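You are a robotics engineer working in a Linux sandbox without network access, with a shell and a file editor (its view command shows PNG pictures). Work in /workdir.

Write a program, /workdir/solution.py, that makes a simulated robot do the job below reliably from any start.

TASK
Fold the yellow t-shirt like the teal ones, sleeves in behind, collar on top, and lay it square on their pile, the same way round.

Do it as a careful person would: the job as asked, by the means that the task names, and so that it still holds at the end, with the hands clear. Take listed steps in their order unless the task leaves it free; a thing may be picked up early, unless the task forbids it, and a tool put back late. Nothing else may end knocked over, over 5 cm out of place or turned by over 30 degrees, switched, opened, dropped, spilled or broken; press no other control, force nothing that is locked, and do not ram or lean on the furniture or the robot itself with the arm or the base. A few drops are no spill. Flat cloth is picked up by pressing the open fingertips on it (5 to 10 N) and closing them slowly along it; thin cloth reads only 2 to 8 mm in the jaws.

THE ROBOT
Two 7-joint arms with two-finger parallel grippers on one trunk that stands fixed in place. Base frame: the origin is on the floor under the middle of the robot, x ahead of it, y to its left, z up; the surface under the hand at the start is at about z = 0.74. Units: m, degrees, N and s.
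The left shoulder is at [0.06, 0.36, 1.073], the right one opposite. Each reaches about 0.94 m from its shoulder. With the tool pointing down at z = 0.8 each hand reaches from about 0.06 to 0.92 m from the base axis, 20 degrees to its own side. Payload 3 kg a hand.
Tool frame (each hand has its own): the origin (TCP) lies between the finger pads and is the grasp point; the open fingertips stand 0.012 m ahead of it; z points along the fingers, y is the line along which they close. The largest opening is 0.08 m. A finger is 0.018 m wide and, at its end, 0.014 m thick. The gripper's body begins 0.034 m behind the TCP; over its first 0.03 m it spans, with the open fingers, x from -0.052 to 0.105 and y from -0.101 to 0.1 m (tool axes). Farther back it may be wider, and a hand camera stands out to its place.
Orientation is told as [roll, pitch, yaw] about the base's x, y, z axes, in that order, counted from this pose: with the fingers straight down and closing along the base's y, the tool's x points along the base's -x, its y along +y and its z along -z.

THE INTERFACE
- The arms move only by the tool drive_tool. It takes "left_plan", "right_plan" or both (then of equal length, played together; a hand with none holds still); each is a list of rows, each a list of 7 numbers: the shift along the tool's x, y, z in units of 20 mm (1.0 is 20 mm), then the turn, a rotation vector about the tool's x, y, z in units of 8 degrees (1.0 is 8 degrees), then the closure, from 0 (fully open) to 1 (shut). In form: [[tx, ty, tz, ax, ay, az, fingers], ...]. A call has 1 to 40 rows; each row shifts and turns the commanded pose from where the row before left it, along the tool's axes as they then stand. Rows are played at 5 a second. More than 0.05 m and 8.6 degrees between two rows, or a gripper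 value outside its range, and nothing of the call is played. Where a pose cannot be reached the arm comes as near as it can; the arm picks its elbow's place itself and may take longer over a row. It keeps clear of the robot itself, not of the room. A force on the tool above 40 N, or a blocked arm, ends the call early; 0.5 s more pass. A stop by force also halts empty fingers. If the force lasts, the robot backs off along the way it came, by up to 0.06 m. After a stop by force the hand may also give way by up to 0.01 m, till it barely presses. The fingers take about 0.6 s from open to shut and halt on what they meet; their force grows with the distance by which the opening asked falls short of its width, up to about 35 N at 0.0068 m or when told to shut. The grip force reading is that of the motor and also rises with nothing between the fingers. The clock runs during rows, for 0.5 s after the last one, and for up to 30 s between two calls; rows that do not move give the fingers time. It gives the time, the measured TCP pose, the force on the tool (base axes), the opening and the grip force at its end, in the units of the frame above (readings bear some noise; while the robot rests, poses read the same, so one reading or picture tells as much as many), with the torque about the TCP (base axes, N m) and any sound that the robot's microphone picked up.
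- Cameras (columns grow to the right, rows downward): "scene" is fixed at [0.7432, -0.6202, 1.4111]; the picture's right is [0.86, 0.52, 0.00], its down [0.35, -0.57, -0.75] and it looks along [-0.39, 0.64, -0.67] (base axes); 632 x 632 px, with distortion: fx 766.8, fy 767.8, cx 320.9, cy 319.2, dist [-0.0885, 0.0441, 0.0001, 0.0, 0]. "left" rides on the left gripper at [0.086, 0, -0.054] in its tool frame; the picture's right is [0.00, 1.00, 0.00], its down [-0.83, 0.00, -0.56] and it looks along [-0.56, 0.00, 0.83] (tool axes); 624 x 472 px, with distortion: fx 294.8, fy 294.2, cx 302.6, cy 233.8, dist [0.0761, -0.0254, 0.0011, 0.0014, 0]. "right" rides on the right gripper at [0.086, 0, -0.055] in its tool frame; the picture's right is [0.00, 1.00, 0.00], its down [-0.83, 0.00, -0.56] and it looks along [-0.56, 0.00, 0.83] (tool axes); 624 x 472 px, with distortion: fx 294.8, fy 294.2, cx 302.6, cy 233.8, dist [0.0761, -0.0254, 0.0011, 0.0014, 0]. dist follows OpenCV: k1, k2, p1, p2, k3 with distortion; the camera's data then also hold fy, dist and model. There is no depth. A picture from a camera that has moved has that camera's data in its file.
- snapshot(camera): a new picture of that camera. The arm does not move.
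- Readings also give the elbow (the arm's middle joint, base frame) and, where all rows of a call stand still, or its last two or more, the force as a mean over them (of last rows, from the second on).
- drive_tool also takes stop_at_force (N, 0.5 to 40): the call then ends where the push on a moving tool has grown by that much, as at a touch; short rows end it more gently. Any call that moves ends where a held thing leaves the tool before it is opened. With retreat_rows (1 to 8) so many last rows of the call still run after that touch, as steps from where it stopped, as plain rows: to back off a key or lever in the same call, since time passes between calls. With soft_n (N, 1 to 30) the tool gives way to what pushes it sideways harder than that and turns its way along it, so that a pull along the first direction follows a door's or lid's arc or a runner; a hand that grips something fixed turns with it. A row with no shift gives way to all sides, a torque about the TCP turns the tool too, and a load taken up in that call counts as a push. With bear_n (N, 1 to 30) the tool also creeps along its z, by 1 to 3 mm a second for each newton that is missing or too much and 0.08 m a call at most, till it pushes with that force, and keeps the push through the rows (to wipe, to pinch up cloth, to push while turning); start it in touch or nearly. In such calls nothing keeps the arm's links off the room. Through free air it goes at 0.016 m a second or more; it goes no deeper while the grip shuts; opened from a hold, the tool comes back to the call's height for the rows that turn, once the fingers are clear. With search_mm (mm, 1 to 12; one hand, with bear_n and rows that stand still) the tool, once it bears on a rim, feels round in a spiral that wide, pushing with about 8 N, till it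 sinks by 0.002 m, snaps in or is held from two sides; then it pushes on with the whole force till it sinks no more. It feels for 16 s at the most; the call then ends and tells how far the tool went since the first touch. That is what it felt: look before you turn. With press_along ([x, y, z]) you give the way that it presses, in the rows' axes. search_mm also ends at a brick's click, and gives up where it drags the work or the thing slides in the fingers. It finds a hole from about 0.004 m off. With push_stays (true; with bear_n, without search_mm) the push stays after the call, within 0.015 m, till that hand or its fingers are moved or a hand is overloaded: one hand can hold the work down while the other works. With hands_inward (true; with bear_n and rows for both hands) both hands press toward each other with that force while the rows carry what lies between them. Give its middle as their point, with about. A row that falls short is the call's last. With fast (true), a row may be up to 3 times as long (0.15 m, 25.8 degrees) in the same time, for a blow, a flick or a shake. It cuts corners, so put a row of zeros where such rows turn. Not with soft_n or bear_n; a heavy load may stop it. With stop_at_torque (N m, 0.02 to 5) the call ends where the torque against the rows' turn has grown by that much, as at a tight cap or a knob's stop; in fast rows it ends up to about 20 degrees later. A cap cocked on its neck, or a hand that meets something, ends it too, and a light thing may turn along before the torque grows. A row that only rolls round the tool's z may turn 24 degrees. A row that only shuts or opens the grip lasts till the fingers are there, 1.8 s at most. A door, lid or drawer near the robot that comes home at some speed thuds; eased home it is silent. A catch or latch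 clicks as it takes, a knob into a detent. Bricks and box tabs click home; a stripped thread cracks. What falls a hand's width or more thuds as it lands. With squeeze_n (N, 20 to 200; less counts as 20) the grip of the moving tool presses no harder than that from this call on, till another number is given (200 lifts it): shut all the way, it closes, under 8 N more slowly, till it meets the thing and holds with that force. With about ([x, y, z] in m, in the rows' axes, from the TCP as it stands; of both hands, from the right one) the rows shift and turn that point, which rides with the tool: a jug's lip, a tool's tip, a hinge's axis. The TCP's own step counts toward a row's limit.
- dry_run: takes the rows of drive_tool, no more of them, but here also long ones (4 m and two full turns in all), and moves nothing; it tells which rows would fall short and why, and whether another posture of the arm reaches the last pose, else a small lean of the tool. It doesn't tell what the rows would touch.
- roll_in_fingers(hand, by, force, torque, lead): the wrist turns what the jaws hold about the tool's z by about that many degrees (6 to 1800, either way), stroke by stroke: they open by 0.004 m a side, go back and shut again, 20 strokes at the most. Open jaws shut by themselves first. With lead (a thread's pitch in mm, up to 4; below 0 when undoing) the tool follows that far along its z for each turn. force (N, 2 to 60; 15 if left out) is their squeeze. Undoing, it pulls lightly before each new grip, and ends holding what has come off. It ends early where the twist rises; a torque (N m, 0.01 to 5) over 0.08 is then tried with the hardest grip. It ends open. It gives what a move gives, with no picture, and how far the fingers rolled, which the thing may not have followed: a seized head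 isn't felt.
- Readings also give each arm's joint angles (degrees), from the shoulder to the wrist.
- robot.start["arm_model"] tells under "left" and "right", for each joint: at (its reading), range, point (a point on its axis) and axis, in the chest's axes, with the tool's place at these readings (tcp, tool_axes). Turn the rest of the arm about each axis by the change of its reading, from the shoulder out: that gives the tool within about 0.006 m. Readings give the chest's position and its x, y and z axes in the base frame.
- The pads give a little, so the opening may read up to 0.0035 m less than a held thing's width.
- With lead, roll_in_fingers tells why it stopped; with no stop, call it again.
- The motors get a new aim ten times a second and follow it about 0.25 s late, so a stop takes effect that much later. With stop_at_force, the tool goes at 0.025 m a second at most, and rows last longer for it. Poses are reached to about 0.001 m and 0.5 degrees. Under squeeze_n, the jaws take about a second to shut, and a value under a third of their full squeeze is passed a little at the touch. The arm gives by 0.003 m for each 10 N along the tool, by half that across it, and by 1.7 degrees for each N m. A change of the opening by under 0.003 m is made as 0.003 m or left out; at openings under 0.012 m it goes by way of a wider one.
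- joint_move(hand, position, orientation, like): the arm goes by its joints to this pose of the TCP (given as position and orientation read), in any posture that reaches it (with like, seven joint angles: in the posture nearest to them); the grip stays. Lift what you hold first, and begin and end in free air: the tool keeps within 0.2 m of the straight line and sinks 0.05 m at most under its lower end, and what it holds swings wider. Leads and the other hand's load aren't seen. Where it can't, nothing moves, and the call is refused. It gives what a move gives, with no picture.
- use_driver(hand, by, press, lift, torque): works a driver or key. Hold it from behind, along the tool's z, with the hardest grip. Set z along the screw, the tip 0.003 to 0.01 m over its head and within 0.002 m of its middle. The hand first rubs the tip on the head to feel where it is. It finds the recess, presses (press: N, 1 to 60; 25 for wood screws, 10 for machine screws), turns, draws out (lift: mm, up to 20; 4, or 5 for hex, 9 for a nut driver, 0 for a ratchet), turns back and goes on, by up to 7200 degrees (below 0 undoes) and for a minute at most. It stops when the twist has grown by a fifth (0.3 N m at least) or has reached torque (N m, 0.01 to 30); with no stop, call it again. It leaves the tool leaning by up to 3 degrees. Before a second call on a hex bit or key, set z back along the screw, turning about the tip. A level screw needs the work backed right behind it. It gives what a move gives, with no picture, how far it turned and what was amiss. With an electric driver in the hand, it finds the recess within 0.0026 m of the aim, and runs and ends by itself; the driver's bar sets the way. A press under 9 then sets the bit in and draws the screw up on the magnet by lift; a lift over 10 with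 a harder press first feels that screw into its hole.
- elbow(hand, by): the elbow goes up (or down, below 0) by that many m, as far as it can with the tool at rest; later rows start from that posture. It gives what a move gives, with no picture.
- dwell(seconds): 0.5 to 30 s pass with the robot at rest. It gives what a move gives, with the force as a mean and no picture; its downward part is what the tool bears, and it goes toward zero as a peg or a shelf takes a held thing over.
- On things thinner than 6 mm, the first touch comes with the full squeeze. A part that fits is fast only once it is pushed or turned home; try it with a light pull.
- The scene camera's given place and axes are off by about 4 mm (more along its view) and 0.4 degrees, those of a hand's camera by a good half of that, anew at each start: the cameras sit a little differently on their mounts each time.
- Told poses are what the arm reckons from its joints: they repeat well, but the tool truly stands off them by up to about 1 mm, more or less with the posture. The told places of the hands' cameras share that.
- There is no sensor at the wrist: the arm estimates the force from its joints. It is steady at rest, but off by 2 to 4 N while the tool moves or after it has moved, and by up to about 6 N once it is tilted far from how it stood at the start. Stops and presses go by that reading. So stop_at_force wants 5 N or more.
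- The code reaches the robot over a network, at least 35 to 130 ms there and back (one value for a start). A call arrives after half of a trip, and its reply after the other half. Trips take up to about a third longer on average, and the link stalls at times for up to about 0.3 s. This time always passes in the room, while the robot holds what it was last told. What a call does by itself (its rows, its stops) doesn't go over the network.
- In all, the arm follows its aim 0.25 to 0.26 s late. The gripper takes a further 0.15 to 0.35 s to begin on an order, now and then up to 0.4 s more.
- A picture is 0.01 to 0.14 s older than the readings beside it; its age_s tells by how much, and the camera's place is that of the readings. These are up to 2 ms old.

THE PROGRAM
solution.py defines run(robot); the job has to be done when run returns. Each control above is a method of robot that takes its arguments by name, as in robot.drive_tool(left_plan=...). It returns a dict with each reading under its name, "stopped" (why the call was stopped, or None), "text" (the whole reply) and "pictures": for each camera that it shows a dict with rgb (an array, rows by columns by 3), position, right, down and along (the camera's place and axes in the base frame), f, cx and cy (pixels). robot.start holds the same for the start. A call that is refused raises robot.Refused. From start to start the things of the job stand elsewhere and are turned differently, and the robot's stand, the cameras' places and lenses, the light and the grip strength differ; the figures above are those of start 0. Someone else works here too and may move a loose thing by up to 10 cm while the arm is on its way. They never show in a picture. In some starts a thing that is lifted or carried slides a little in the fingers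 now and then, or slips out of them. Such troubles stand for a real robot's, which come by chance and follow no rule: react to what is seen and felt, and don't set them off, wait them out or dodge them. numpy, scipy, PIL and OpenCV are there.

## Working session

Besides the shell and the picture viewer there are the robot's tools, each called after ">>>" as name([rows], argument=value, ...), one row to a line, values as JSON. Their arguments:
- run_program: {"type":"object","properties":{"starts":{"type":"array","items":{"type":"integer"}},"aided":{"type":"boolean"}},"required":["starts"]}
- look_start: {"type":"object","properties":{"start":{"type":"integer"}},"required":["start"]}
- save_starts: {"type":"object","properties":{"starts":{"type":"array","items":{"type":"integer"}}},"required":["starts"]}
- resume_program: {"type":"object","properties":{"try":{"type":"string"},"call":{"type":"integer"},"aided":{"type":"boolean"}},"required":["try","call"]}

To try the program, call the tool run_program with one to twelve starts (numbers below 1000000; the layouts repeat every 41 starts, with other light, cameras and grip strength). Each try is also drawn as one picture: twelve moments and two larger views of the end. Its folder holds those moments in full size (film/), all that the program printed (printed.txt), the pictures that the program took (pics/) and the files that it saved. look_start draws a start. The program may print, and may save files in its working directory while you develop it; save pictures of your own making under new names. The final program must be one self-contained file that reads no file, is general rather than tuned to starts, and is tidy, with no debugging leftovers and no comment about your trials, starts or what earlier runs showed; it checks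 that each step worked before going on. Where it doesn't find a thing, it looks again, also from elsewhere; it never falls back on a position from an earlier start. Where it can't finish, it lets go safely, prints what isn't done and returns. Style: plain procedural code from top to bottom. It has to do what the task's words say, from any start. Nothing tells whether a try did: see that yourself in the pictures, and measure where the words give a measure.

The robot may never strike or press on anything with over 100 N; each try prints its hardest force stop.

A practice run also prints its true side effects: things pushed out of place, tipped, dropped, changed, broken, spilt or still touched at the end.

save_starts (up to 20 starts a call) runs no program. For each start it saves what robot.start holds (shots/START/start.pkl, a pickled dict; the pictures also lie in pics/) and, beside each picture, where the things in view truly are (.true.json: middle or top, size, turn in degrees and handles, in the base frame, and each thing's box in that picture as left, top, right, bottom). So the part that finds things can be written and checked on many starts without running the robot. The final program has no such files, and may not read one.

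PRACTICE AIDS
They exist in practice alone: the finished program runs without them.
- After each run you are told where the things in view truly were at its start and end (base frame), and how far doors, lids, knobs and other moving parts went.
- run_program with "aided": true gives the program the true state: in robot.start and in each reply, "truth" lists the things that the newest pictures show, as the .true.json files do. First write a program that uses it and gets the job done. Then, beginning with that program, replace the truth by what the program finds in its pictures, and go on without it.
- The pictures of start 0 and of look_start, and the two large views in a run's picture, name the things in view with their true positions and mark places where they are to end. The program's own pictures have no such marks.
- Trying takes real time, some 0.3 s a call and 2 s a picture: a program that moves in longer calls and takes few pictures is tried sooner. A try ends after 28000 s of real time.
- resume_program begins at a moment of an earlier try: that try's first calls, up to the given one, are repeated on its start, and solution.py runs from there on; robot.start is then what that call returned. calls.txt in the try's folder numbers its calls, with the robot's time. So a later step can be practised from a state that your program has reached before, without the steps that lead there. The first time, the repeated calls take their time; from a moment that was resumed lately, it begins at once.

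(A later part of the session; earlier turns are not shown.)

>>> run_program(starts=[12,53,94,135,176,217,258,299,340,381,422,463], aided=true)

```text
start 12: the program crashed; ended at 2 s after 2 calls; force stops 0; side effects: none; picture: runs/019_start12/film.png
truly, at the start (base frame, m): yellow t-shirt middle [0.746, -0.176, 0.766], its own corners (two of the hem, then the upper outer ends) [[0.765, -0.18, 0.741], [0.723, -0.127, 0.741], [0.697, -0.094, 0.745], [0.822, -0.24, 0.741]], the middle of its top edge [0.731, -0.062, 0.741], 24% lying open; folded t-shirt middle [0.672, -0.52, 0.771], turned -72.0 degrees; folded t-shirt middle [0.681, -0.509, 0.75], turned -75.0 degrees
truly, at the end (base frame, m): yellow t-shirt middle [0.746, -0.176, 0.766], its own corners (two of the hem, then the upper outer ends) [[0.765, -0.18, 0.741], [0.723, -0.127, 0.741], [0.697, -0.094, 0.745], [0.822, -0.24, 0.741]], the middle of its top edge [0.731, -0.062, 0.741], 24% lying open
Traceback (most recent call last):
  File "solution.py", line 1090, in run
    for side in (1,-1): attempt("L%d tuck%d lean%d"%(s,side,V["near_lean"]),tuck_side,flat,frame,side)
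                        ~~~~~~~^^^^^^^^^^^^^^^^^^^^^^^^^^^^^^^^^^^^^^^^^^^^^^^^^^^^^^^^^^^^^^^^^^^^^^^
  File "solution.py", line 1076, in attempt
    try: f(*a); r="ok"
         ~^^^^
  File "solution.py", line 1045, in g
    return f(*a, **k)
  File "solution.py", line 713, in tuck_side
    half, mishaps = strip_half(), state["mishaps"]
                    ~~~~~~~~~~^^
  File "solution.py", line 707, in strip_half
    return room["pile"]["width"] / 2 - V["narrow"]
           ~~~~^^^^^^^^
KeyError: 'pile'

start 53: the program crashed; ended at 3 s after 2 calls; force stops 0; side effects: none; picture: runs/019_start53/film.png
truly, at the start (base frame, m): yellow t-shirt middle [0.746, -0.176, 0.766], its own corners (two of the hem, then the upper outer ends) [[0.765, -0.18, 0.741], [0.723, -0.127, 0.741], [0.697, -0.094, 0.745], [0.822, -0.24, 0.741]], the middle of its top edge [0.731, -0.062, 0.741], 24% lying open; folded t-shirt middle [0.672, -0.52, 0.771], turned -72.0 degrees; folded t-shirt middle [0.681, -0.509, 0.75], turned -75.0 degrees
truly, at the end (base frame, m): yellow t-shirt middle [0.746, -0.176, 0.766], its own corners (two of the hem, then the upper outer ends) [[0.765, -0.18, 0.741], [0.723, -0.127, 0.741], [0.697, -0.094, 0.745], [0.822, -0.24, 0.741]], the middle of its top edge [0.731, -0.062, 0.741], 24% lying open
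Traceback (most recent call last):
  File "solution.py", line 1090, in run
    for side in (1,-1): attempt("L%d tuck%d lean%d"%(s,side,V["near_lean"]),tuck_side,flat,frame,side)
                        ~~~~~~~^^^^^^^^^^^^^^^^^^^^^^^^^^^^^^^^^^^^^^^^^^^^^^^^^^^^^^^^^^^^^^^^^^^^^^^
  File "solution.py", line 1076, in attempt
    try: f(*a); r="ok"
         ~^^^^
  File "solution.py", line 1045, in g
    return f(*a, **k)
  File "solution.py", line 713, in tuck_side
    half, mishaps = strip_half(), state["mishaps"]
                    ~~~~~~~~~~^^
  File "solution.py", line 707, in strip_half
    return room["pile"]["width"] / 2 - V["narrow"]
           ~~~~^^^^^^^^
KeyError: 'pile'

start 94: the program crashed; ended at 2 s after 2 calls; force stops 0; side effects: none; picture: runs/019_start94/film.png
truly, at the start (base frame, m): yellow t-shirt middle [0.746, -0.176, 0.766], its own corners (two of the hem, then the upper outer ends) [[0.765, -0.18, 0.741], [0.723, -0.127, 0.741], [0.697, -0.094, 0.745], [0.822, -0.24, 0.741]], the middle of its top edge [0.731, -0.062, 0.741], 24% lying open; folded t-shirt middle [0.672, -0.52, 0.771], turned -72.0 degrees; folded t-shirt middle [0.681, -0.509, 0.75], turned -75.0 degrees
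truly, at the end (base frame, m): yellow t-shirt middle [0.746, -0.176, 0.766], its own corners (two of the hem, then the upper outer ends) [[0.765, -0.18, 0.741], [0.723, -0.127, 0.741], [0.697, -0.094, 0.745], [0.822, -0.24, 0.741]], the middle of its top edge [0.731, -0.062, 0.741], 24% lying open
Traceback (most recent call last):
  File "solution.py", line 1090, in run
    for side in (1,-1): attempt("L%d tuck%d lean%d"%(s,side,V["near_lean"]),tuck_side,flat,frame,side)
                        ~~~~~~~^^^^^^^^^^^^^^^^^^^^^^^^^^^^^^^^^^^^^^^^^^^^^^^^^^^^^^^^^^^^^^^^^^^^^^^
  File "solution.py", line 1076, in attempt
    try: f(*a); r="ok"
         ~^^^^
  File "solution.py", line 1045, in g
    return f(*a, **k)
  File "solution.py", line 713, in tuck_side
    half, mishaps = strip_half(), state["mishaps"]
                    ~~~~~~~~~~^^
  File "solution.py", line 707, in strip_half
    return room["pile"]["width"] / 2 - V["narrow"]
           ~~~~^^^^^^^^
KeyError: 'pile'

start 135: the program crashed; ended at 2 s after 2 calls; force stops 0; side effects: none; picture: runs/019_start135/film.png
truly, at the start (base frame, m): yellow t-shirt middle [0.746, -0.176, 0.766], its own corners (two of the hem, then the upper outer ends) [[0.765, -0.18, 0.741], [0.723, -0.127, 0.741], [0.697, -0.094, 0.745], [0.822, -0.24, 0.741]], the middle of its top edge [0.731, -0.062, 0.741], 24% lying open; folded t-shirt middle [0.672, -0.52, 0.771], turned -72.0 degrees; folded t-shirt middle [0.681, -0.509, 0.75], turned -75.0 degrees
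truly, at the end (base frame, m): yellow t-shirt middle [0.746, -0.176, 0.766], its own corners (two of the hem, then the upper outer ends) [[0.765, -0.18, 0.741], [0.723, -0.127, 0.741], [0.697, -0.094, 0.745], [0.822, -0.24, 0.741]], the middle of its top edge [0.731, -0.062, 0.741], 24% lying open
Traceback (most recent call last):
  File "solution.py", line 1090, in run
    for side in (1,-1): attempt("L%d tuck%d lean%d"%(s,side,V["near_lean"]),tuck_side,flat,frame,side)
                        ~~~~~~~^^^^^^^^^^^^^^^^^^^^^^^^^^^^^^^^^^^^^^^^^^^^^^^^^^^^^^^^^^^^^^^^^^^^^^^
  File "solution.py", line 1076, in attempt
    try: f(*a); r="ok"
         ~^^^^
  File "solution.py", line 1045, in g
    return f(*a, **k)
  File "solution.py", line 713, in tuck_side
    half, mishaps = strip_half(), state["mishaps"]
                    ~~~~~~~~~~^^
  File "solution.py", line 707, in strip_half
    return room["pile"]["width"] / 2 - V["narrow"]
           ~~~~^^^^^^^^
KeyError: 'pile'

start 176: the program crashed; ended at 2 s after 2 calls; force stops 0; side effects: none; picture: runs/019_start176/film.png
truly, at the start (base frame, m): yellow t-shirt middle [0.746, -0.176, 0.766], its own corners (two of the hem, then the upper outer ends) [[0.765, -0.18, 0.741], [0.723, -0.127, 0.741], [0.697, -0.094, 0.745], [0.822, -0.24, 0.741]], the middle of its top edge [0.731, -0.062, 0.741], 24% lying open; folded t-shirt middle [0.672, -0.52, 0.771], turned -72.0 degrees; folded t-shirt middle [0.681, -0.509, 0.75], turned -75.0 degrees
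truly, at the end (base frame, m): yellow t-shirt middle [0.746, -0.176, 0.766], its own corners (two of the hem, then the upper outer ends) [[0.765, -0.18, 0.741], [0.723, -0.127, 0.741], [0.697, -0.094, 0.745], [0.822, -0.24, 0.741]], the middle of its top edge [0.731, -0.062, 0.741], 24% lying open
Traceback (most recent call last):
  File "solution.py", line 1090, in run
    for side in (1,-1): attempt("L%d tuck%d lean%d"%(s,side,V["near_lean"]),tuck_side,flat,frame,side)
                        ~~~~~~~^^^^^^^^^^^^^^^^^^^^^^^^^^^^^^^^^^^^^^^^^^^^^^^^^^^^^^^^^^^^^^^^^^^^^^^
  File "solution.py", line 1076, in attempt
    try: f(*a); r="ok"
         ~^^^^
  File "solution.py", line 1045, in g
    return f(*a, **k)
  File "solution.py", line 713, in tuck_side
    half, mishaps = strip_half(), state["mishaps"]
                    ~~~~~~~~~~^^
  File "solution.py", line 707, in strip_half
    return room["pile"]["width"] / 2 - V["narrow"]
           ~~~~^^^^^^^^
KeyError: 'pile'

start 217: the program crashed; ended at 3 s after 2 calls; force stops 0; side effects: none; picture: runs/019_start217/film.png
truly, at the start (base frame, m): yellow t-shirt middle [0.746, -0.176, 0.766], its own corners (two of the hem, then the upper outer ends) [[0.765, -0.18, 0.741], [0.723, -0.127, 0.741], [0.697, -0.094, 0.745], [0.822, -0.24, 0.741]], the middle of its top edge [0.731, -0.062, 0.741], 24% lying open; folded t-shirt middle [0.672, -0.52, 0.771], turned -72.0 degrees; folded t-shirt middle [0.681, -0.509, 0.75], turned -75.0 degrees
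truly, at the end (base frame, m): yellow t-shirt middle [0.746, -0.176, 0.766], its own corners (two of the hem, then the upper outer ends) [[0.765, -0.18, 0.741], [0.723, -0.127, 0.741], [0.697, -0.094, 0.745], [0.822, -0.24, 0.741]], the middle of its top edge [0.731, -0.062, 0.741], 24% lying open
Traceback (most recent call last):
  File "solution.py", line 1090, in run
    for side in (1,-1): attempt("L%d tuck%d lean%d"%(s,side,V["near_lean"]),tuck_side,flat,frame,side)
                        ~~~~~~~^^^^^^^^^^^^^^^^^^^^^^^^^^^^^^^^^^^^^^^^^^^^^^^^^^^^^^^^^^^^^^^^^^^^^^^
  File "solution.py", line 1076, in attempt
    try: f(*a); r="ok"
         ~^^^^
  File "solution.py", line 1045, in g
    return f(*a, **k)
  File "solution.py", line 713, in tuck_side
    half, mishaps = strip_half(), state["mishaps"]
                    ~~~~~~~~~~^^
  File "solution.py", line 707, in strip_half
    return room["pile"]["width"] / 2 - V["narrow"]
           ~~~~^^^^^^^^
KeyError: 'pile'

start 258: the program crashed; ended at 2 s after 2 calls; force stops 0; side effects: none; picture: runs/019_start258/film.png
truly, at the start (base frame, m): yellow t-shirt middle [0.746, -0.176, 0.766], its own corners (two of the hem, then the upper outer ends) [[0.765, -0.18, 0.741], [0.723, -0.127, 0.741], [0.697, -0.094, 0.745], [0.822, -0.24, 0.741]], the middle of its top edge [0.731, -0.062, 0.741], 24% lying open; folded t-shirt middle [0.672, -0.52, 0.771], turned -72.0 degrees; folded t-shirt middle [0.681, -0.509, 0.75], turned -75.0 degrees
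truly, at the end (base frame, m): yellow t-shirt middle [0.746, -0.176, 0.766], its own corners (two of the hem, then the upper outer ends) [[0.765, -0.18, 0.741], [0.723, -0.127, 0.741], [0.697, -0.094, 0.745], [0.822, -0.24, 0.741]], the middle of its top edge [0.731, -0.062, 0.741], 24% lying open
Traceback (most recent call last):
  File "solution.py", line 1090, in run
    for side in (1,-1): attempt("L%d tuck%d lean%d"%(s,side,V["near_lean"]),tuck_side,flat,frame,side)
                        ~~~~~~~^^^^^^^^^^^^^^^^^^^^^^^^^^^^^^^^^^^^^^^^^^^^^^^^^^^^^^^^^^^^^^^^^^^^^^^
  File "solution.py", line 1076, in attempt
    try: f(*a); r="ok"
         ~^^^^
  File "solution.py", line 1045, in g
    return f(*a, **k)
  File "solution.py", line 713, in tuck_side
    half, mishaps = strip_half(), state["mishaps"]
                    ~~~~~~~~~~^^
  File "solution.py", line 707, in strip_half
    return room["pile"]["width"] / 2 - V["narrow"]
           ~~~~^^^^^^^^
KeyError: 'pile'

start 299: the program crashed; ended at 2 s after 2 calls; force stops 0; side effects: none; picture: runs/019_start299/film.png
truly, at the start (base frame, m): yellow t-shirt middle [0.746, -0.176, 0.766], its own corners (two of the hem, then the upper outer ends) [[0.765, -0.18, 0.741], [0.723, -0.127, 0.741], [0.697, -0.094, 0.745], [0.822, -0.24, 0.741]], the middle of its top edge [0.731, -0.062, 0.741], 24% lying open; folded t-shirt middle [0.672, -0.52, 0.771], turned -72.0 degrees; folded t-shirt middle [0.681, -0.509, 0.75], turned -75.0 degrees
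truly, at the end (base frame, m): yellow t-shirt middle [0.746, -0.176, 0.766], its own corners (two of the hem, then the upper outer ends) [[0.765, -0.18, 0.741], [0.723, -0.127, 0.741], [0.697, -0.094, 0.745], [0.822, -0.24, 0.741]], the middle of its top edge [0.731, -0.062, 0.741], 24% lying open
Traceback (most recent call last):
  File "solution.py", line 1090, in run
    for side in (1,-1): attempt("L%d tuck%d lean%d"%(s,side,V["near_lean"]),tuck_side,flat,frame,side)
                        ~~~~~~~^^^^^^^^^^^^^^^^^^^^^^^^^^^^^^^^^^^^^^^^^^^^^^^^^^^^^^^^^^^^^^^^^^^^^^^
  File "solution.py", line 1076, in attempt
    try: f(*a); r="ok"
         ~^^^^
  File "solution.py", line 1045, in g
    return f(*a, **k)
  File "solution.py", line 713, in tuck_side
    half, mishaps = strip_half(), state["mishaps"]
                    ~~~~~~~~~~^^
  File "solution.py", line 707, in strip_half
    return room["pile"]["width"] / 2 - V["narrow"]
           ~~~~^^^^^^^^
KeyError: 'pile'

start 340: the program crashed; ended at 1 s after 2 calls; force stops 0; side effects: none; picture: runs/019_start340/film.png
truly, at the start (base frame, m): yellow t-shirt middle [0.746, -0.176, 0.766], its own corners (two of the hem, then the upper outer ends) [[0.765, -0.18, 0.741], [0.723, -0.127, 0.741], [0.697, -0.094, 0.745], [0.822, -0.24, 0.741]], the middle of its top edge [0.731, -0.062, 0.741], 24% lying open; folded t-shirt middle [0.672, -0.52, 0.771], turned -72.0 degrees; folded t-shirt middle [0.681, -0.509, 0.75], turned -75.0 degrees
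truly, at the end (base frame, m): yellow t-shirt middle [0.746, -0.176, 0.766], its own corners (two of the hem, then the upper outer ends) [[0.765, -0.18, 0.741], [0.723, -0.127, 0.741], [0.697, -0.094, 0.745], [0.822, -0.24, 0.741]], the middle of its top edge [0.731, -0.062, 0.741], 24% lying open
Traceback (most recent call last):
  File "solution.py", line 1090, in run
    for side in (1,-1): attempt("L%d tuck%d lean%d"%(s,side,V["near_lean"]),tuck_side,flat,frame,side)
                        ~~~~~~~^^^^^^^^^^^^^^^^^^^^^^^^^^^^^^^^^^^^^^^^^^^^^^^^^^^^^^^^^^^^^^^^^^^^^^^
  File "solution.py", line 1076, in attempt
    try: f(*a); r="ok"
         ~^^^^
  File "solution.py", line 1045, in g
    return f(*a, **k)
  File "solution.py", line 713, in tuck_side
    half, mishaps = strip_half(), state["mishaps"]
                    ~~~~~~~~~~^^
  File "solution.py", line 707, in strip_half
    return room["pile"]["width"] / 2 - V["narrow"]
           ~~~~^^^^^^^^
KeyError: 'pile'

start 381: the program crashed; ended at 2 s after 2 calls; force stops 0; side effects: none; picture: runs/019_start381/film.png
truly, at the start (base frame, m): yellow t-shirt middle [0.746, -0.176, 0.766], its own corners (two of the hem, then the upper outer ends) [[0.765, -0.18, 0.741], [0.723, -0.128, 0.741], [0.697, -0.095, 0.745], [0.821, -0.24, 0.741]], the middle of its top edge [0.731, -0.062, 0.741], 24% lying open; folded t-shirt middle [0.672, -0.52, 0.771], turned -72.0 degrees; folded t-shirt middle [0.681, -0.51, 0.75], turned -75.0 degrees
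truly, at the end (base frame, m): yellow t-shirt middle [0.746, -0.176, 0.766], its own corners (two of the hem, then the upper outer ends) [[0.765, -0.18, 0.741], [0.723, -0.128, 0.741], [0.697, -0.095, 0.745], [0.821, -0.24, 0.741]], the middle of its top edge [0.731, -0.062, 0.741], 24% lying open
Traceback (most recent call last):
  File "solution.py", line 1090, in run
    for side in (1,-1): attempt("L%d tuck%d lean%d"%(s,side,V["near_lean"]),tuck_side,flat,frame,side)
                        ~~~~~~~^^^^^^^^^^^^^^^^^^^^^^^^^^^^^^^^^^^^^^^^^^^^^^^^^^^^^^^^^^^^^^^^^^^^^^^
  File "solution.py", line 1076, in attempt
    try: f(*a); r="ok"
         ~^^^^
  File "solution.py", line 1045, in g
    return f(*a, **k)
  File "solution.py", line 713, in tuck_side
    half, mishaps = strip_half(), state["mishaps"]
                    ~~~~~~~~~~^^
  File "solution.py", line 707, in strip_half
    return room["pile"]["width"] / 2 - V["narrow"]
           ~~~~^^^^^^^^
KeyError: 'pile'

start 422: the program crashed; ended at 2 s after 2 calls; force stops 0; side effects: none; picture: runs/019_start422/film.png
truly, at the start (base frame, m): yellow t-shirt middle [0.746, -0.176, 0.766], its own corners (two of the hem, then the upper outer ends) [[0.765, -0.18, 0.741], [0.723, -0.127, 0.741], [0.697, -0.094, 0.745], [0.822, -0.24, 0.741]], the middle of its top edge [0.731, -0.062, 0.741], 24% lying open; folded t-shirt middle [0.672, -0.52, 0.771], turned -72.0 degrees; folded t-shirt middle [0.681, -0.509, 0.75], turned -75.0 degrees
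truly, at the end (base frame, m): yellow t-shirt middle [0.746, -0.176, 0.766], its own corners (two of the hem, then the upper outer ends) [[0.765, -0.18, 0.741], [0.723, -0.127, 0.741], [0.697, -0.094, 0.745], [0.822, -0.24, 0.741]], the middle of its top edge [0.731, -0.062, 0.741], 24% lying open
Traceback (most recent call last):
  File "solution.py", line 1090, in run
    for side in (1,-1): attempt("L%d tuck%d lean%d"%(s,side,V["near_lean"]),tuck_side,flat,frame,side)
                        ~~~~~~~^^^^^^^^^^^^^^^^^^^^^^^^^^^^^^^^^^^^^^^^^^^^^^^^^^^^^^^^^^^^^^^^^^^^^^^
  File "solution.py", line 1076, in attempt
    try: f(*a); r="ok"
         ~^^^^
  File "solution.py", line 1045, in g
    return f(*a, **k)
  File "solution.py", line 713, in tuck_side
    half, mishaps = strip_half(), state["mishaps"]
                    ~~~~~~~~~~^^
  File "solution.py", line 707, in strip_half
    return room["pile"]["width"] / 2 - V["narrow"]
           ~~~~^^^^^^^^
KeyError: 'pile'

start 463: the program crashed; ended at 2 s after 2 calls; force stops 0; side effects: none; picture: runs/019_start463/film.png
truly, at the start (base frame, m): yellow t-shirt middle [0.746, -0.176, 0.766], its own corners (two of the hem, then the upper outer ends) [[0.765, -0.18, 0.741], [0.723, -0.127, 0.741], [0.697, -0.094, 0.745], [0.822, -0.24, 0.741]], the middle of its top edge [0.731, -0.062, 0.741], 24% lying open; folded t-shirt middle [0.672, -0.52, 0.771], turned -72.0 degrees; folded t-shirt middle [0.681, -0.509, 0.75], turned -75.0 degrees
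truly, at the end (base frame, m): yellow t-shirt middle [0.746, -0.176, 0.766], its own corners (two of the hem, then the upper outer ends) [[0.765, -0.18, 0.741], [0.723, -0.127, 0.741], [0.697, -0.094, 0.745], [0.822, -0.24, 0.741]], the middle of its top edge [0.731, -0.062, 0.741], 24% lying open
Traceback (most recent call last):
  File "solution.py", line 1090, in run
    for side in (1,-1): attempt("L%d tuck%d lean%d"%(s,side,V["near_lean"]),tuck_side,flat,frame,side)
                        ~~~~~~~^^^^^^^^^^^^^^^^^^^^^^^^^^^^^^^^^^^^^^^^^^^^^^^^^^^^^^^^^^^^^^^^^^^^^^^
  File "solution.py", line 1076, in attempt
    try: f(*a); r="ok"
         ~^^^^
  File "solution.py", line 1045, in g
    return f(*a, **k)
  File "solution.py", line 713, in tuck_side
    half, mishaps = strip_half(), state["mishaps"]
                    ~~~~~~~~~~^^
  File "solution.py", line 707, in strip_half
    return room["pile"]["width"] / 2 - V["narrow"]
           ~~~~^^^^^^^^
KeyError: 'pile'
```

```bash
cd /workdir && cat dev/kintest.py && cat dev/build.sh && cat dev/ed.py && wc -l dev/p*.py
```

```text
K=(START//41)%12
V.update(limit=900,taut=0.012,narrow=0.004,long=0.018,splay=15,near_lean=0)
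def mask_of(frame,pts):
    P=placed(frame,np.r_[pts,(np.array(pts)*[1,-1])[::-1]]); m=np.zeros(MAP_X.shape,'u1')
    return cv2.fillPoly(m,[np.c_[(MAP_Y[0,0]-P[:,1])/CELL,(MAP_X[0,0]-P[:,0])/CELL].round().astype('i4')],1)>0
def check_hold(*a): pass
def peek(): pass
def snapshot(h): pass
_d2=drive
def drive(plans,**o):
    if 'bear_n' in o: return
    _d2(plans,**o)
    if "out of reach" in state["reading"]["text"]: state["hind"]=state.get("hind",0)+1; log("elbows",state["reading"]["left_elbow"],state["reading"]["right_elbow"])
def up():
    pictures_from({hand: stance((room["near"] + 0.13, room["middle"] + 0.17 * SIDE[hand]), 1.17, 0, (-8, 0)) for hand in HANDS})
def attempt(name,f,*a):
    state["hind"]=0
    try: f(*a); r="ok"
    except RuntimeError as e: r=str(e)[:150]
    log("RESULT",name,r,state["hind"])
    try: up()
    except RuntimeError as e: log("RESULT up",str(e)[:150])
def run(robot):
    global TABLE_Z,PILE_Z
    state.update(robot=robot, reading=robot.start, closure={hand: 0.0 for hand in HANDS}, mishaps=0)
    TABLE_Z+=0.03; PILE_Z+=0.025
    for s,near,mid,px,py,hd,*_ in LAYOUTS[K::12]:
        room.update(near=near,far=min(near+.585,FAR),middle=mid,front=max(near+.035,.34)); up()
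        frame={"origin":np.array([room["front"],mid+0.01]),"up":direction(-2)}
        flat=mask_of(frame,[(0,.155),(.39,.155),(.428,.05)]); strip=mask_of(frame,[(0,.085),(.41,.085),(.428,.05)])
        for V["near_lean"] in (0,14):
            for side in (1,-1): attempt("L%d tuck%d lean%d"%(s,side,V["near_lean"]),tuck_side,flat,frame,side)
        for V["splay"] in (10,18):
            attempt("L%d fold splay%d"%(s,V["splay"]),fold_onto_pile,strip,frame,dict(middle=np.array([px,py]),up=direction(hd),length=.214,width=.177))
cd /workdir; cat dev/p1_base.py dev/p2_see.py dev/p3_hands.py dev/p4_job.py dev/p5_fold.py > solution.py
[ "$1" = final ] || cat dev/p9_dev.py dev/variants.py >> solution.py
python3 -c "import ast;ast.parse(open('solution.py').read())"
import re
def sub(f,a,b):
    f='/workdir/dev/'+f; s=open(f).read(); assert s.count(a)==1,(f,a,s.count(a)); open(f,'w').write(s.replace(a,b))
def fn(f,name,new):
    f='/workdir/dev/'+f; s=open(f).read(); m=re.search(r'^def %s\(.*?(?=^\n\n\S|\Z)'%name,s,re.S|re.M); assert m,name
    open(f,'w').write(s[:m.start()]+(new.strip('\n')+'\n'+s[m.end():] if new else s[m.end()+2:]))
  310 dev/p1_base.py
  152 dev/p2_see.py
  131 dev/p3_hands.py
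  107 dev/p4_job.py
  303 dev/p5_fold.py
   52 dev/p9_dev.py
   15 dev/pick.py
 1070 total
```

```bash
cd /workdir && cat dev/p1_base.py dev/p2_see.py
```

```text
"""Open out a crumpled t-shirt, fold it like those on the pile and lay it on top of them."""
import cv2
import numpy as np
from scipy import ndimage
from scipy.optimize import least_squares
from scipy.spatial.transform import Rotation

HANDS = ("left", "right")
SIDE = {"left": 1, "right": -1}
SHOULDER = {hand: np.array([0.06, 0.36 * SIDE[hand], 1.073]) for hand in HANDS}
TABLE_Z = 0.74
PILE_Z = 0.782
TOUCH = 0.015        # height of the TCP over a surface when the fingertips press cloth on it
PRESS = 7.5          # N, for pinching cloth up
TWO_LAYERS = 0.0027  # the least that the jaws read on so many layers of cloth
FOUR_LAYERS = 0.0045
LOADED_LEAN = 12     # degrees, for pushing the pile with the shirt on it
# The corners of the gripper's body and of its camera, in the tool frame.
BODY = np.array([(x, y, -0.036) for x in (-0.025, 0.025) for y in (-0.102, 0.102)] +
                [(0.106, y, z) for y in (-0.02, 0.02) for z in (-0.036, -0.08)] +
                [(-0.052, y, -0.06) for y in (-0.102, 0.102)])

# The map of the table: rows run toward the robot, columns toward its right.
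CELL = 0.002
MAP_X, MAP_Y = np.meshgrid(np.arange(1.16, 0.12, -CELL), np.arange(0.75, -1.0, -CELL), indexing="ij")

state = {}           # the robot, its last readings and the closures last ordered
room = {}            # the table's edges, the pile and the place to work in


# ---------------------------------------------------------------- geometry

def unit(v):
    v = np.asarray(v, float)
    return v / max(np.linalg.norm(v), 1e-9)


def heading(v):
    return np.degrees(np.arctan2(v[1], v[0]))


def direction(degrees):
    return np.array([np.cos(np.radians(degrees)), np.sin(np.radians(degrees))])


def left_of(v):
    return np.array([-v[1], v[0]])


def wrapped(degrees):
    return (degrees + 180) % 360 - 180


def axes(roll, pitch, yaw):
    return Rotation.from_euler("xyz", [roll, pitch, yaw], degrees=True).as_matrix() @ np.diag([-1.0, 1, -1])


# A stance is (x, y, z, yaw, lean_x, lean_y): the tool points down, is turned by yaw and is then
# tipped so that its fingers point toward the lean, by as many degrees as the lean is long.

def stance(xy, z, yaw, lean=(0, 0)):
    return np.array([*xy, z, yaw, *lean], float)


def stance_axes(s):
    return Rotation.from_rotvec([s[5], -s[4], 0], degrees=True).as_matrix() @ axes(0, 0, s[3])


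def easy_yaw(hand, xy):
    """The yaw at which the wrist stands in the middle of its range."""
    return heading(xy - SHOULDER[hand][:2]) - 45 * SIDE[hand]


def yaw_for(hand, xy, closing, turn=0.0):
    """The yaw at which the fingers close along this line and the wrist has most room for a later turn."""
    middle = easy_yaw(hand, xy) - turn / 2
    return middle + (heading(closing) - middle) % 180 - 90


def stance_of(hand):
    place = np.array(state["reading"][hand + "_position"])
    tool = axes(*state["reading"][hand + "_orientation"])
    lean = unit(tool[:2, 2]) * np.degrees(np.arccos(np.clip(-tool[2, 2], -1, 1)))
    upright = Rotation.from_rotvec([-lean[1], lean[0], 0], degrees=True).as_matrix() @ tool
    middle = easy_yaw(hand, place[:2])
    return stance(place[:2], place[2], middle + wrapped(heading(-upright[:, 0]) - middle), lean)


def strain(hand, s):
    """By how much the wrist is too far from the shoulder or too near it, the wall or the shelf on the wall."""
    tool = stance_axes(s)
    along = tool[:, 2]
    back = SHOULDER[hand] - (s[:3] - 0.207 * along)
    span = np.linalg.norm(back - 0.088 * unit(back - (back @ along) * along))
    top = s[:3] - 0.25 * along
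    shelf = min(top[2] - 1.35, top[0] - room["far"] + 0.39)
    wall = s[0] + (BODY @ tool[0]).max() - room["far"] + 0.02
    return max(0.0, span - 0.703, 0.232 - span, shelf, wall)


def within_reach(hand, s):
    """The stance, leant from or toward the shoulder no more than the arm needs, with the body clear of the table."""
    if strain(hand, s) > 0:
        out = s[:2] - SHOULDER[hand][:2]
        leans = range(0, 76, 3) if np.linalg.norm(out) > 0.4 else range(0, -40, -3)
        s = min((s + np.r_[0, 0, 0, 0, unit(out) * lean] for lean in leans), key=lambda t: strain(hand, t))
    return raised(s, max(0.0, TABLE_Z + 0.012 - s[2] - (BODY @ stance_axes(s)[2]).min()))


# ---------------------------------------------------------------- moving

def call(control, plans, **options):
    robot = state["robot"]
    try:
        return getattr(robot, control)(**{hand + "_plan": rows for hand, rows in plans.items()}, **options)
    except robot.Refused as refusal:
        raise RuntimeError(str(refusal))


def drive(plans, **options):
    reply = state["reading"] = call("drive_tool", plans, **options)
    for hand, rows in plans.items():
        state["closure"][hand] = rows[-1][6]
    if reply["stopped"] and "as was asked" not in reply["stopped"]:
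        raise RuntimeError(reply["stopped"])


def plan_rows(ways, step, turn):
    """Rows that take the hands through their lists of stances together."""
    count = len(next(iter(ways.values())))
    aimed = {hand: stance_of(hand) for hand in ways}
    poses = {hand: [(s[:3], stance_axes(s))] for hand, s in aimed.items()}
    for k in range(count):
        changes = [ways[hand][k] - aimed[hand] for hand in ways]
        parts = int(np.ceil(max(max(np.linalg.norm(c[:3]) / step, np.linalg.norm(c[3:]) / turn, 1) for c in changes)))
        for hand in ways:
            for s in np.linspace(aimed[hand], ways[hand][k], parts + 1)[1:]:
                s = within_reach(hand, s)
                poses[hand].append((s[:3], stance_axes(s)))
            aimed[hand] = ways[hand][k]
    plans = {hand: [] for hand in ways}
    for k in range(1, len(next(iter(poses.values())))):
        turns = {hand: Rotation.from_matrix(poses[hand][k - 1][1].T @ poses[hand][k][1]).as_rotvec(degrees=True)
                 for hand in ways}
        parts = int(max(np.linalg.norm(t) for t in turns.values()) / (1.06 * turn)) + 1
        for hand in ways:
            place, tool = poses[hand][k - 1]
            for _ in range(parts):
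                shift = tool.T @ (poses[hand][k][0] - place) / parts
                plans[hand].append(np.r_[shift / 0.02, turns[hand] / parts / 8, state["closure"][hand]].tolist())
                tool = tool @ Rotation.from_rotvec(turns[hand] / parts, degrees=True).as_matrix()
    return plans


def move(ways, step=0.048, **options):
    """Take each hand through its stances, provided that the robot finds all of the way in reach."""
    plans, hindered = plan_rows(ways, step, 20 if options.get("fast") else 8), False
    for first in range(0, len(next(iter(plans.values()))), 40):
        part = {hand: rows[first:first + 40] for hand, rows in plans.items()}
        verdict = call("dry_run", part)["text"]
        if "fall short" in verdict and "other arm" not in verdict:
            raise RuntimeError(verdict)
        drive(part, **options)
        hindered |= "out of reach" in state["reading"]["text"]
    for hand, way in ways.items():
        if hindered and np.linalg.norm((stance_of(hand) - within_reach(hand, way[-1]))[:3]) > 0.008:
            raise RuntimeError("the %s hand fell short" % hand)


def hurry(ways):
    move(ways, step=0.095, fast=True)


def round_each_other(starts, goals):
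    """Ways for both hands on which the line between them turns evenly, so that they keep their distance."""
    gaps = [ends["left"][:2] - ends["right"][:2] for ends in (starts, goals)]
    angles = [wrapped(heading(gap) - 90) + 90 for gap in gaps]
    ways = {hand: [] for hand in HANDS}
    for t in np.linspace(0, 1, int(abs(angles[1] - angles[0]) / 35) + 2)[1:]:
        half = direction(np.interp(t, [0, 1], angles)) * np.interp(t, [0, 1], np.linalg.norm(gaps, axis=1)) / 2
        between = {hand: (1 - t) * starts[hand] + t * goals[hand] for hand in HANDS}
        middle = (between["left"][:2] + between["right"][:2]) / 2
        for hand in HANDS:
            ways[hand].append(np.r_[middle + SIDE[hand] * half, between[hand][2:]])
    return ways


def raised(s, by):
    return s + np.array([0, 0, by, 0, 0, 0])


def shifted(s, by, rise=0.0, lean=(0, 0)):
    return s + np.r_[by, rise, 0, lean]


def closure_for(opening):
    return float(1 - opening / 0.08)


# ---------------------------------------------------------------- seeing

def pixels_of(picture, x, y, z):
    """Where points of the base frame lie in a picture; far outside it for those that it cannot show."""
    offset = np.stack(np.broadcast_arrays(x, y, z), -1) - picture["position"]
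    depth = np.maximum(offset @ picture["along"], 1e-3)
    a, b = offset @ picture["right"] / depth, offset @ picture["down"] / depth
    k1, k2, p1, p2, k3 = picture.get("dist", np.zeros(5))
    r = np.minimum(a * a + b * b, 2.2)
    scale = 1 + r * (k1 + r * (k2 + r * k3))
    column = (a * scale + 2 * p1 * a * b + p2 * (r + 2 * a * a)) * picture["f"] + picture["cx"]
    row = (b * scale + p1 * (r + 2 * b * b) + 2 * p2 * a * b) * picture.get("fy", picture["f"]) + picture["cy"]
    return np.where(r < 2.2, column, -99).astype("f"), np.where(r < 2.2, row, -99).astype("f")


def read_colours(picture):
    """Add masks of the colours that matter to a hand camera's picture, and one of what the fingers leave free."""
    logs = np.log(cv2.GaussianBlur(picture["rgb"].astype("f"), (0, 0), 0.7) + 4)
    green, blue = logs[..., 1] - logs[..., 0], logs[..., 2] - logs[..., 1]
    woody = (green < -0.19) & (blue < -0.25) & (1.1 * green - blue < 0.25)
    lit = logs[..., 0] > np.percentile(logs[..., 0], 85) - 0.65
    if woody.mean() > 0.08:      # the wood's own colour tells the camera's colour cast
        green, blue = green - np.median(green[woody]) - 0.27, blue - np.median(blue[woody]) - 0.37
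    yellow = (1.1 * green - blue > 0.31) & (blue < -0.38)
    glaring = (picture["rgb"][..., 0] > 246) & (picture["rgb"][..., 2] > 195) & (logs[..., 1] - logs[..., 2] < 0.09)
    pink = (green - blue < -0.17) & (blue > -0.2) | glaring
    teal = green > 0.3
    rows, columns = np.indices(green.shape)
    aside = np.abs(columns - picture["cx"])
    fingers = (rows > 296) & (aside > 88) & (aside < 185 + 1.2 * (rows - 296)) & (rows < 340 + 0.8 * aside)
    return dict(picture, light=logs[..., 1:].mean(-1), shirt=yellow | pink, pink=pink, teal=teal,
                wood=(green < -0.16) & (blue < -0.2) & lit & ~yellow, free=~fingers)


def snapshot(hand):
    return read_colours(state["robot"].snapshot(camera=hand)["pictures"][hand])


def largest(mask):
    labels, count = ndimage.label(mask)
    return labels == 1 + np.argmax(np.bincount(labels.ravel())[1:]) if count else mask


def on_map(pictures, kind, z):
    """The cells at height z that have this colour in all pictures that show them."""
    votes, views = np.zeros(MAP_X.shape), np.zeros(MAP_X.shape)
    for picture in pictures:
        where = pixels_of(picture, MAP_X, MAP_Y, z)
        shown = cv2.remap(picture["free"].astype("u1"), *where, cv2.INTER_NEAREST)
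        votes += cv2.remap(picture[kind].astype("f"), *where, cv2.INTER_LINEAR) * shown
        views += shown
    return votes > np.maximum(views - 0.8, 0.5)


def patch(pictures, kind, z, within=True):
    """The largest patch of a colour on the map, without its holes."""
    mask = (on_map(pictures, kind, z) & within).astype("u1")
    brush = cv2.getStructuringElement(cv2.MORPH_CROSS, (3, 3))
    mask = cv2.morphologyEx(cv2.morphologyEx(mask, cv2.MORPH_CLOSE, brush, iterations=2), cv2.MORPH_OPEN, brush)
    return ndimage.binary_fill_holes(largest(mask > 0))


def points_of(mask):
    return np.c_[MAP_X[mask], MAP_Y[mask]]


def sample(grid, points):
    points = np.asarray(points)
    cells = [(MAP_X[0, 0] - points[..., 0]) / CELL, (MAP_Y[0, 0] - points[..., 1]) / CELL]
    return ndimage.map_coordinates(grid, cells, order=1, mode="nearest", output=float)


def outside_distance(mask):
    """For each cell how far it lies outside the patch; below zero inside it."""
    outer, inner = (cv2.distanceTransform(m.astype("u1"), cv2.DIST_L2, 5) for m in (~mask, mask))
    return cv2.GaussianBlur((outer - inner + mask - 0.5) * CELL, (0, 0), 1)


def outline(mask):
    cells = max(cv2.findContours(mask.astype("u1"), cv2.RETR_EXTERNAL, cv2.CHAIN_APPROX_NONE)[0], key=len)[:, 0]
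    return points_of((cells[:, 1], cells[:, 0]))


def tips_of(mask):
    """The corners of a patch: their place, the way they point and their index on its outline."""
    rim = outline(mask)
    i, j = np.mgrid[-18:19, -18:19]
    disc = (i * i + j * j <= 18 * 18) / (np.pi * 18 * 18)
    share, along, across = (sample(cv2.filter2D(mask.astype("f"), -1, w), rim) for w in (disc, disc * i, disc * j))
    share = ndimage.gaussian_filter1d(share, 1.5, mode="wrap")
    corners = np.flatnonzero((share == ndimage.minimum_filter1d(share, 25, mode="wrap")) & (share < 0.41))
    return [{"at": rim[k], "out": unit([along[k], across[k]]), "angle": 360 * share[k], "index": k} for k in corners]


def box_of(mask, forward):
    """The rectangle that fits a patch, as middle, forward axis (the one nearest to forward), length and width."""
    rim = outline(mask)
    angle = cv2.minAreaRect(rim.astype("f"))[2]
    angle = heading(forward) + (angle - heading(forward) + 45) % 90 - 45

    def gaps(box):
        a, b = rim @ direction(box[0]), rim @ left_of(direction(box[0]))
        return np.max([box[1] - a, a - box[2], box[3] - b, b - box[4]], axis=0)

    a, b = rim @ direction(angle), rim @ left_of(direction(angle))
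    box = least_squares(gaps, [angle, a.min(), a.max(), b.min(), b.max()], loss="cauchy", f_scale=0.002,
                        x_scale=[300, 1, 1, 1, 1]).x
    up = direction(box[0])
    box[2] = np.percentile(rim @ up, 98)
    return {"middle": up * (box[1] + box[2]) / 2 + left_of(up) * (box[3] + box[4]) / 2, "up": up,
            "length": box[2] - box[1], "width": box[4] - box[3]}


# Half of the flat t-shirt's outline, as (distance from the hem, distance from the middle line).
SIDE_SEAM = np.array([(0.05, 0.155), (0.22, 0.157)])
SHOULDER_LINE = np.array([(0.393, 0.130), (0.420, 0.062), (0.429, 0.048), (0.415, 0.025), (0.412, 0.0)])
SLEEVE_LINE = np.array([(0.393, 0.132), (0.327, 0.243), (0.243, 0.192)])
SHIRT_LENGTH = 0.428
PRINT_AT = np.array([0.262, 0.0])
PACKET_Z = PILE_Z + 0.016      # the height of the folded shirt's rim on the pile


def find_table(pictures):
    wood = patch(pictures, "wood", TABLE_Z)
    if area_of(wood) < 0.25:
        return None
    xs, ys = np.ma.array(MAP_X, mask=~wood), np.ma.array(MAP_Y, mask=~wood)
    return {"near": np.percentile(xs.min(0).compressed(), 30), "far": np.percentile(xs.max(0).compressed(), 75),
            "left": np.percentile(ys.max(1).compressed(), 90)}


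def area_of(mask):
    return mask.sum() * CELL ** 2


def find_pile(pictures):
    """The bare pile's rectangle; its forward axis points from the print to the collar."""
    teal = patch(pictures, "teal", PILE_Z - 0.01)
    if area_of(teal) < 0.012:
        return None
    hull = cv2.convexHull(cv2.findNonZero(teal.astype("u1")))
    mask = cv2.fillConvexPoly(np.zeros(teal.shape, "u1"), hull, 1) > 0
    emblem = largest(ndimage.binary_opening(mask & ~on_map(pictures, "teal", PILE_Z - 0.01), iterations=5))
    if area_of(emblem) < 0.002:
        return None
    return box_of(mask, points_of(mask).mean(0) - points_of(emblem).mean(0))


def find_loaded_pile(pictures):
    """The pile's rectangle, told by the folded shirt that covers it and by how the pile lies under that."""
    packet = patch(pictures, "shirt", PACKET_Z)
    if area_of(packet) < 0.02:
        return None
    box, (offset, turn) = box_of(packet, room["pile"]["up"]), room["under"]
    return dict(room["pile"], middle=placed(frame_of(box), offset), up=direction(heading(box["up"]) + turn))


def find_print(pictures, shirt, z):
    """The middle of the print on the shirt's chest, if most of it shows."""
    emblem = patch(pictures, "pink", z, shirt)
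    return points_of(emblem).mean(0) if area_of(emblem) > 0.006 else None


def shows_front(pictures, frame):
    """Whether the deep, stitched neckline of the shirt's front shows, as a dark arc under the collar."""
    bottom, middle, across = np.meshgrid(np.arange(0.342, 0.381, 0.001), np.arange(-0.02, 0.021, 0.002),
                                         np.arange(-0.034, 0.035, 0.001), indexing="ij")
    spots = placed(frame, np.stack([bottom + 14 * across ** 2, middle + across], -1))
    scores = []
    for picture in pictures:
        column, row = pixels_of(picture, spots[..., 0], spots[..., 1], TABLE_Z + 0.006)
        light = ndimage.gaussian_filter(ndimage.map_coordinates(picture["light"], [row, column], order=1), (0.7, 0, 4))
        scores.append(np.median(np.minimum(light[10:], light[:-10]) - light[5:-5], axis=2).max())
    return np.mean(scores) > 0.028


def far_end(mask, held):
    """The tip of a patch that lies farthest from where it is held."""
    rim, cloth = outline(mask), points_of(mask)
    away = np.linalg.norm(rim - held, axis=1)
    at = rim[(away > away.max() - 0.007) & (np.linalg.norm(rim - rim[away.argmax()], axis=1) < 0.04)].mean(0)
    at = rim[np.linalg.norm(rim - at, axis=1).argmin()]
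    return {"at": at, "out": unit(at - cloth[np.linalg.norm(cloth - at, axis=1) < 0.036].mean(0))}


def both_halves(line, count):
    steps = np.r_[0, np.cumsum(np.linalg.norm(np.diff(line, axis=0), axis=1))]
    half = np.column_stack([np.interp(np.linspace(0, steps[-1], count), steps, line[:, k]) for k in (0, 1)])
    return np.r_[half, half * [1, -1]]


def placed(frame, local):
    """Points given along and across a shirt, in the base frame."""
    return frame["origin"] + np.asarray(local) @ np.array([frame["up"], left_of(frame["up"])])


def local_of(frame, points):
    return (points - frame["origin"]) @ np.array([frame["up"], left_of(frame["up"])]).T


def frame_of(box):
    return {"origin": box["middle"], "up": box["up"]}


def corners_of(box):
    """Far left, far right, near right and near left."""
    return placed(frame_of(box), np.array([(1, 1), (1, -1), (-1, -1), (-1, 1)]) * [box["length"], box["width"]] / 2)


def beyond(box, points):
    """How far points lie outside a rectangle; below zero inside it."""
    return (np.abs(local_of(frame_of(box), points)) - [box["length"] / 2, box["width"] / 2]).max(-1)


def fit_flat(mask, folded=0):
    """Fit the flat outline, less its folded side, to a shirt that lies with its collar away from the robot."""
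    field = outside_distance(mask)
    model = np.r_[both_halves(SIDE_SEAM, 12), both_halves(SHOULDER_LINE, 20)]
    model = model[folded * model[:, 1] < 0.08]
    cloth = points_of(mask)

    def gaps(p):
        return sample(field, placed({"origin": p[:2], "up": direction(p[2])}, model))

    fits = []
    for angle in (-12, 0, 12):
        up = direction(angle)
        origin = cloth.mean(0) + up * ((cloth @ up).max() - cloth.mean(0) @ up - SHIRT_LENGTH)
        fits.append(least_squares(gaps, [*origin, angle], loss="soft_l1", f_scale=0.005, x_scale=[1, 1, 300]))
    best = min(fits, key=lambda fit: fit.cost)
    return {"origin": best.x[:2], "up": direction(best.x[2]), "gaps": np.abs(best.fun)}


def fit_shoulders(mask):
    """The frame of a shirt that lies aslant, if both shoulders and the farther sleeve lie flat."""
    field, shoulders = outside_distance(mask), both_halves(SHOULDER_LINE, 20)
    sleeves = dict(zip((1, -1), np.split(both_halves(SLEEVE_LINE, 24), 2)))

    def frame_at(p, side):
        return {"origin": placed({"origin": p[:2], "up": direction(p[2])}, -SLEEVE_LINE[1] * (1, side)), "up": direction(p[2])}

    def gaps(p, side):
        return sample(field, placed(frame_at(p, side), np.r_[shoulders, sleeves[side]]))

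    fits = [(least_squares(gaps, [*tip["at"], -35 * side], x_scale=[1, 1, 300], args=[side]), side)
            for tip in tips_of(mask) for side in (1, -1)]
    fits = [(fit.cost, frame_at(fit.x, side)) for fit, side in fits
            if np.abs(fit.fun).mean() < 0.0055 and 15 < -side * fit.x[2] < 60]
    return min(fits, key=lambda fit: fit[0])[1] if fits else None


def edge_at(frame, mask, along, side, spread=0.012):
    """How far the cloth reaches from the middle line to one side, at this distance from the hem."""
    cloth = local_of(frame, points_of(mask))
    reach = [side * cloth[np.abs(cloth[:, 0] - v) < CELL, 1] for v in np.linspace(along - spread, along + spread, 7)]
    return float(np.median([r.max() if len(r) else 0.0 for r in reach]))


def hem_at(frame, mask, across, spread=0.012):
    """Where the cloth begins at the hem end, at this distance from the middle line."""
    cloth = local_of(frame, points_of(mask))
    ends = [cloth[np.abs(cloth[:, 1] - u) < CELL, 0] for u in np.linspace(across - spread, across + spread, 7)]
    return float(np.median([e.min() if len(e) else SHIRT_LENGTH for e in ends]))
```

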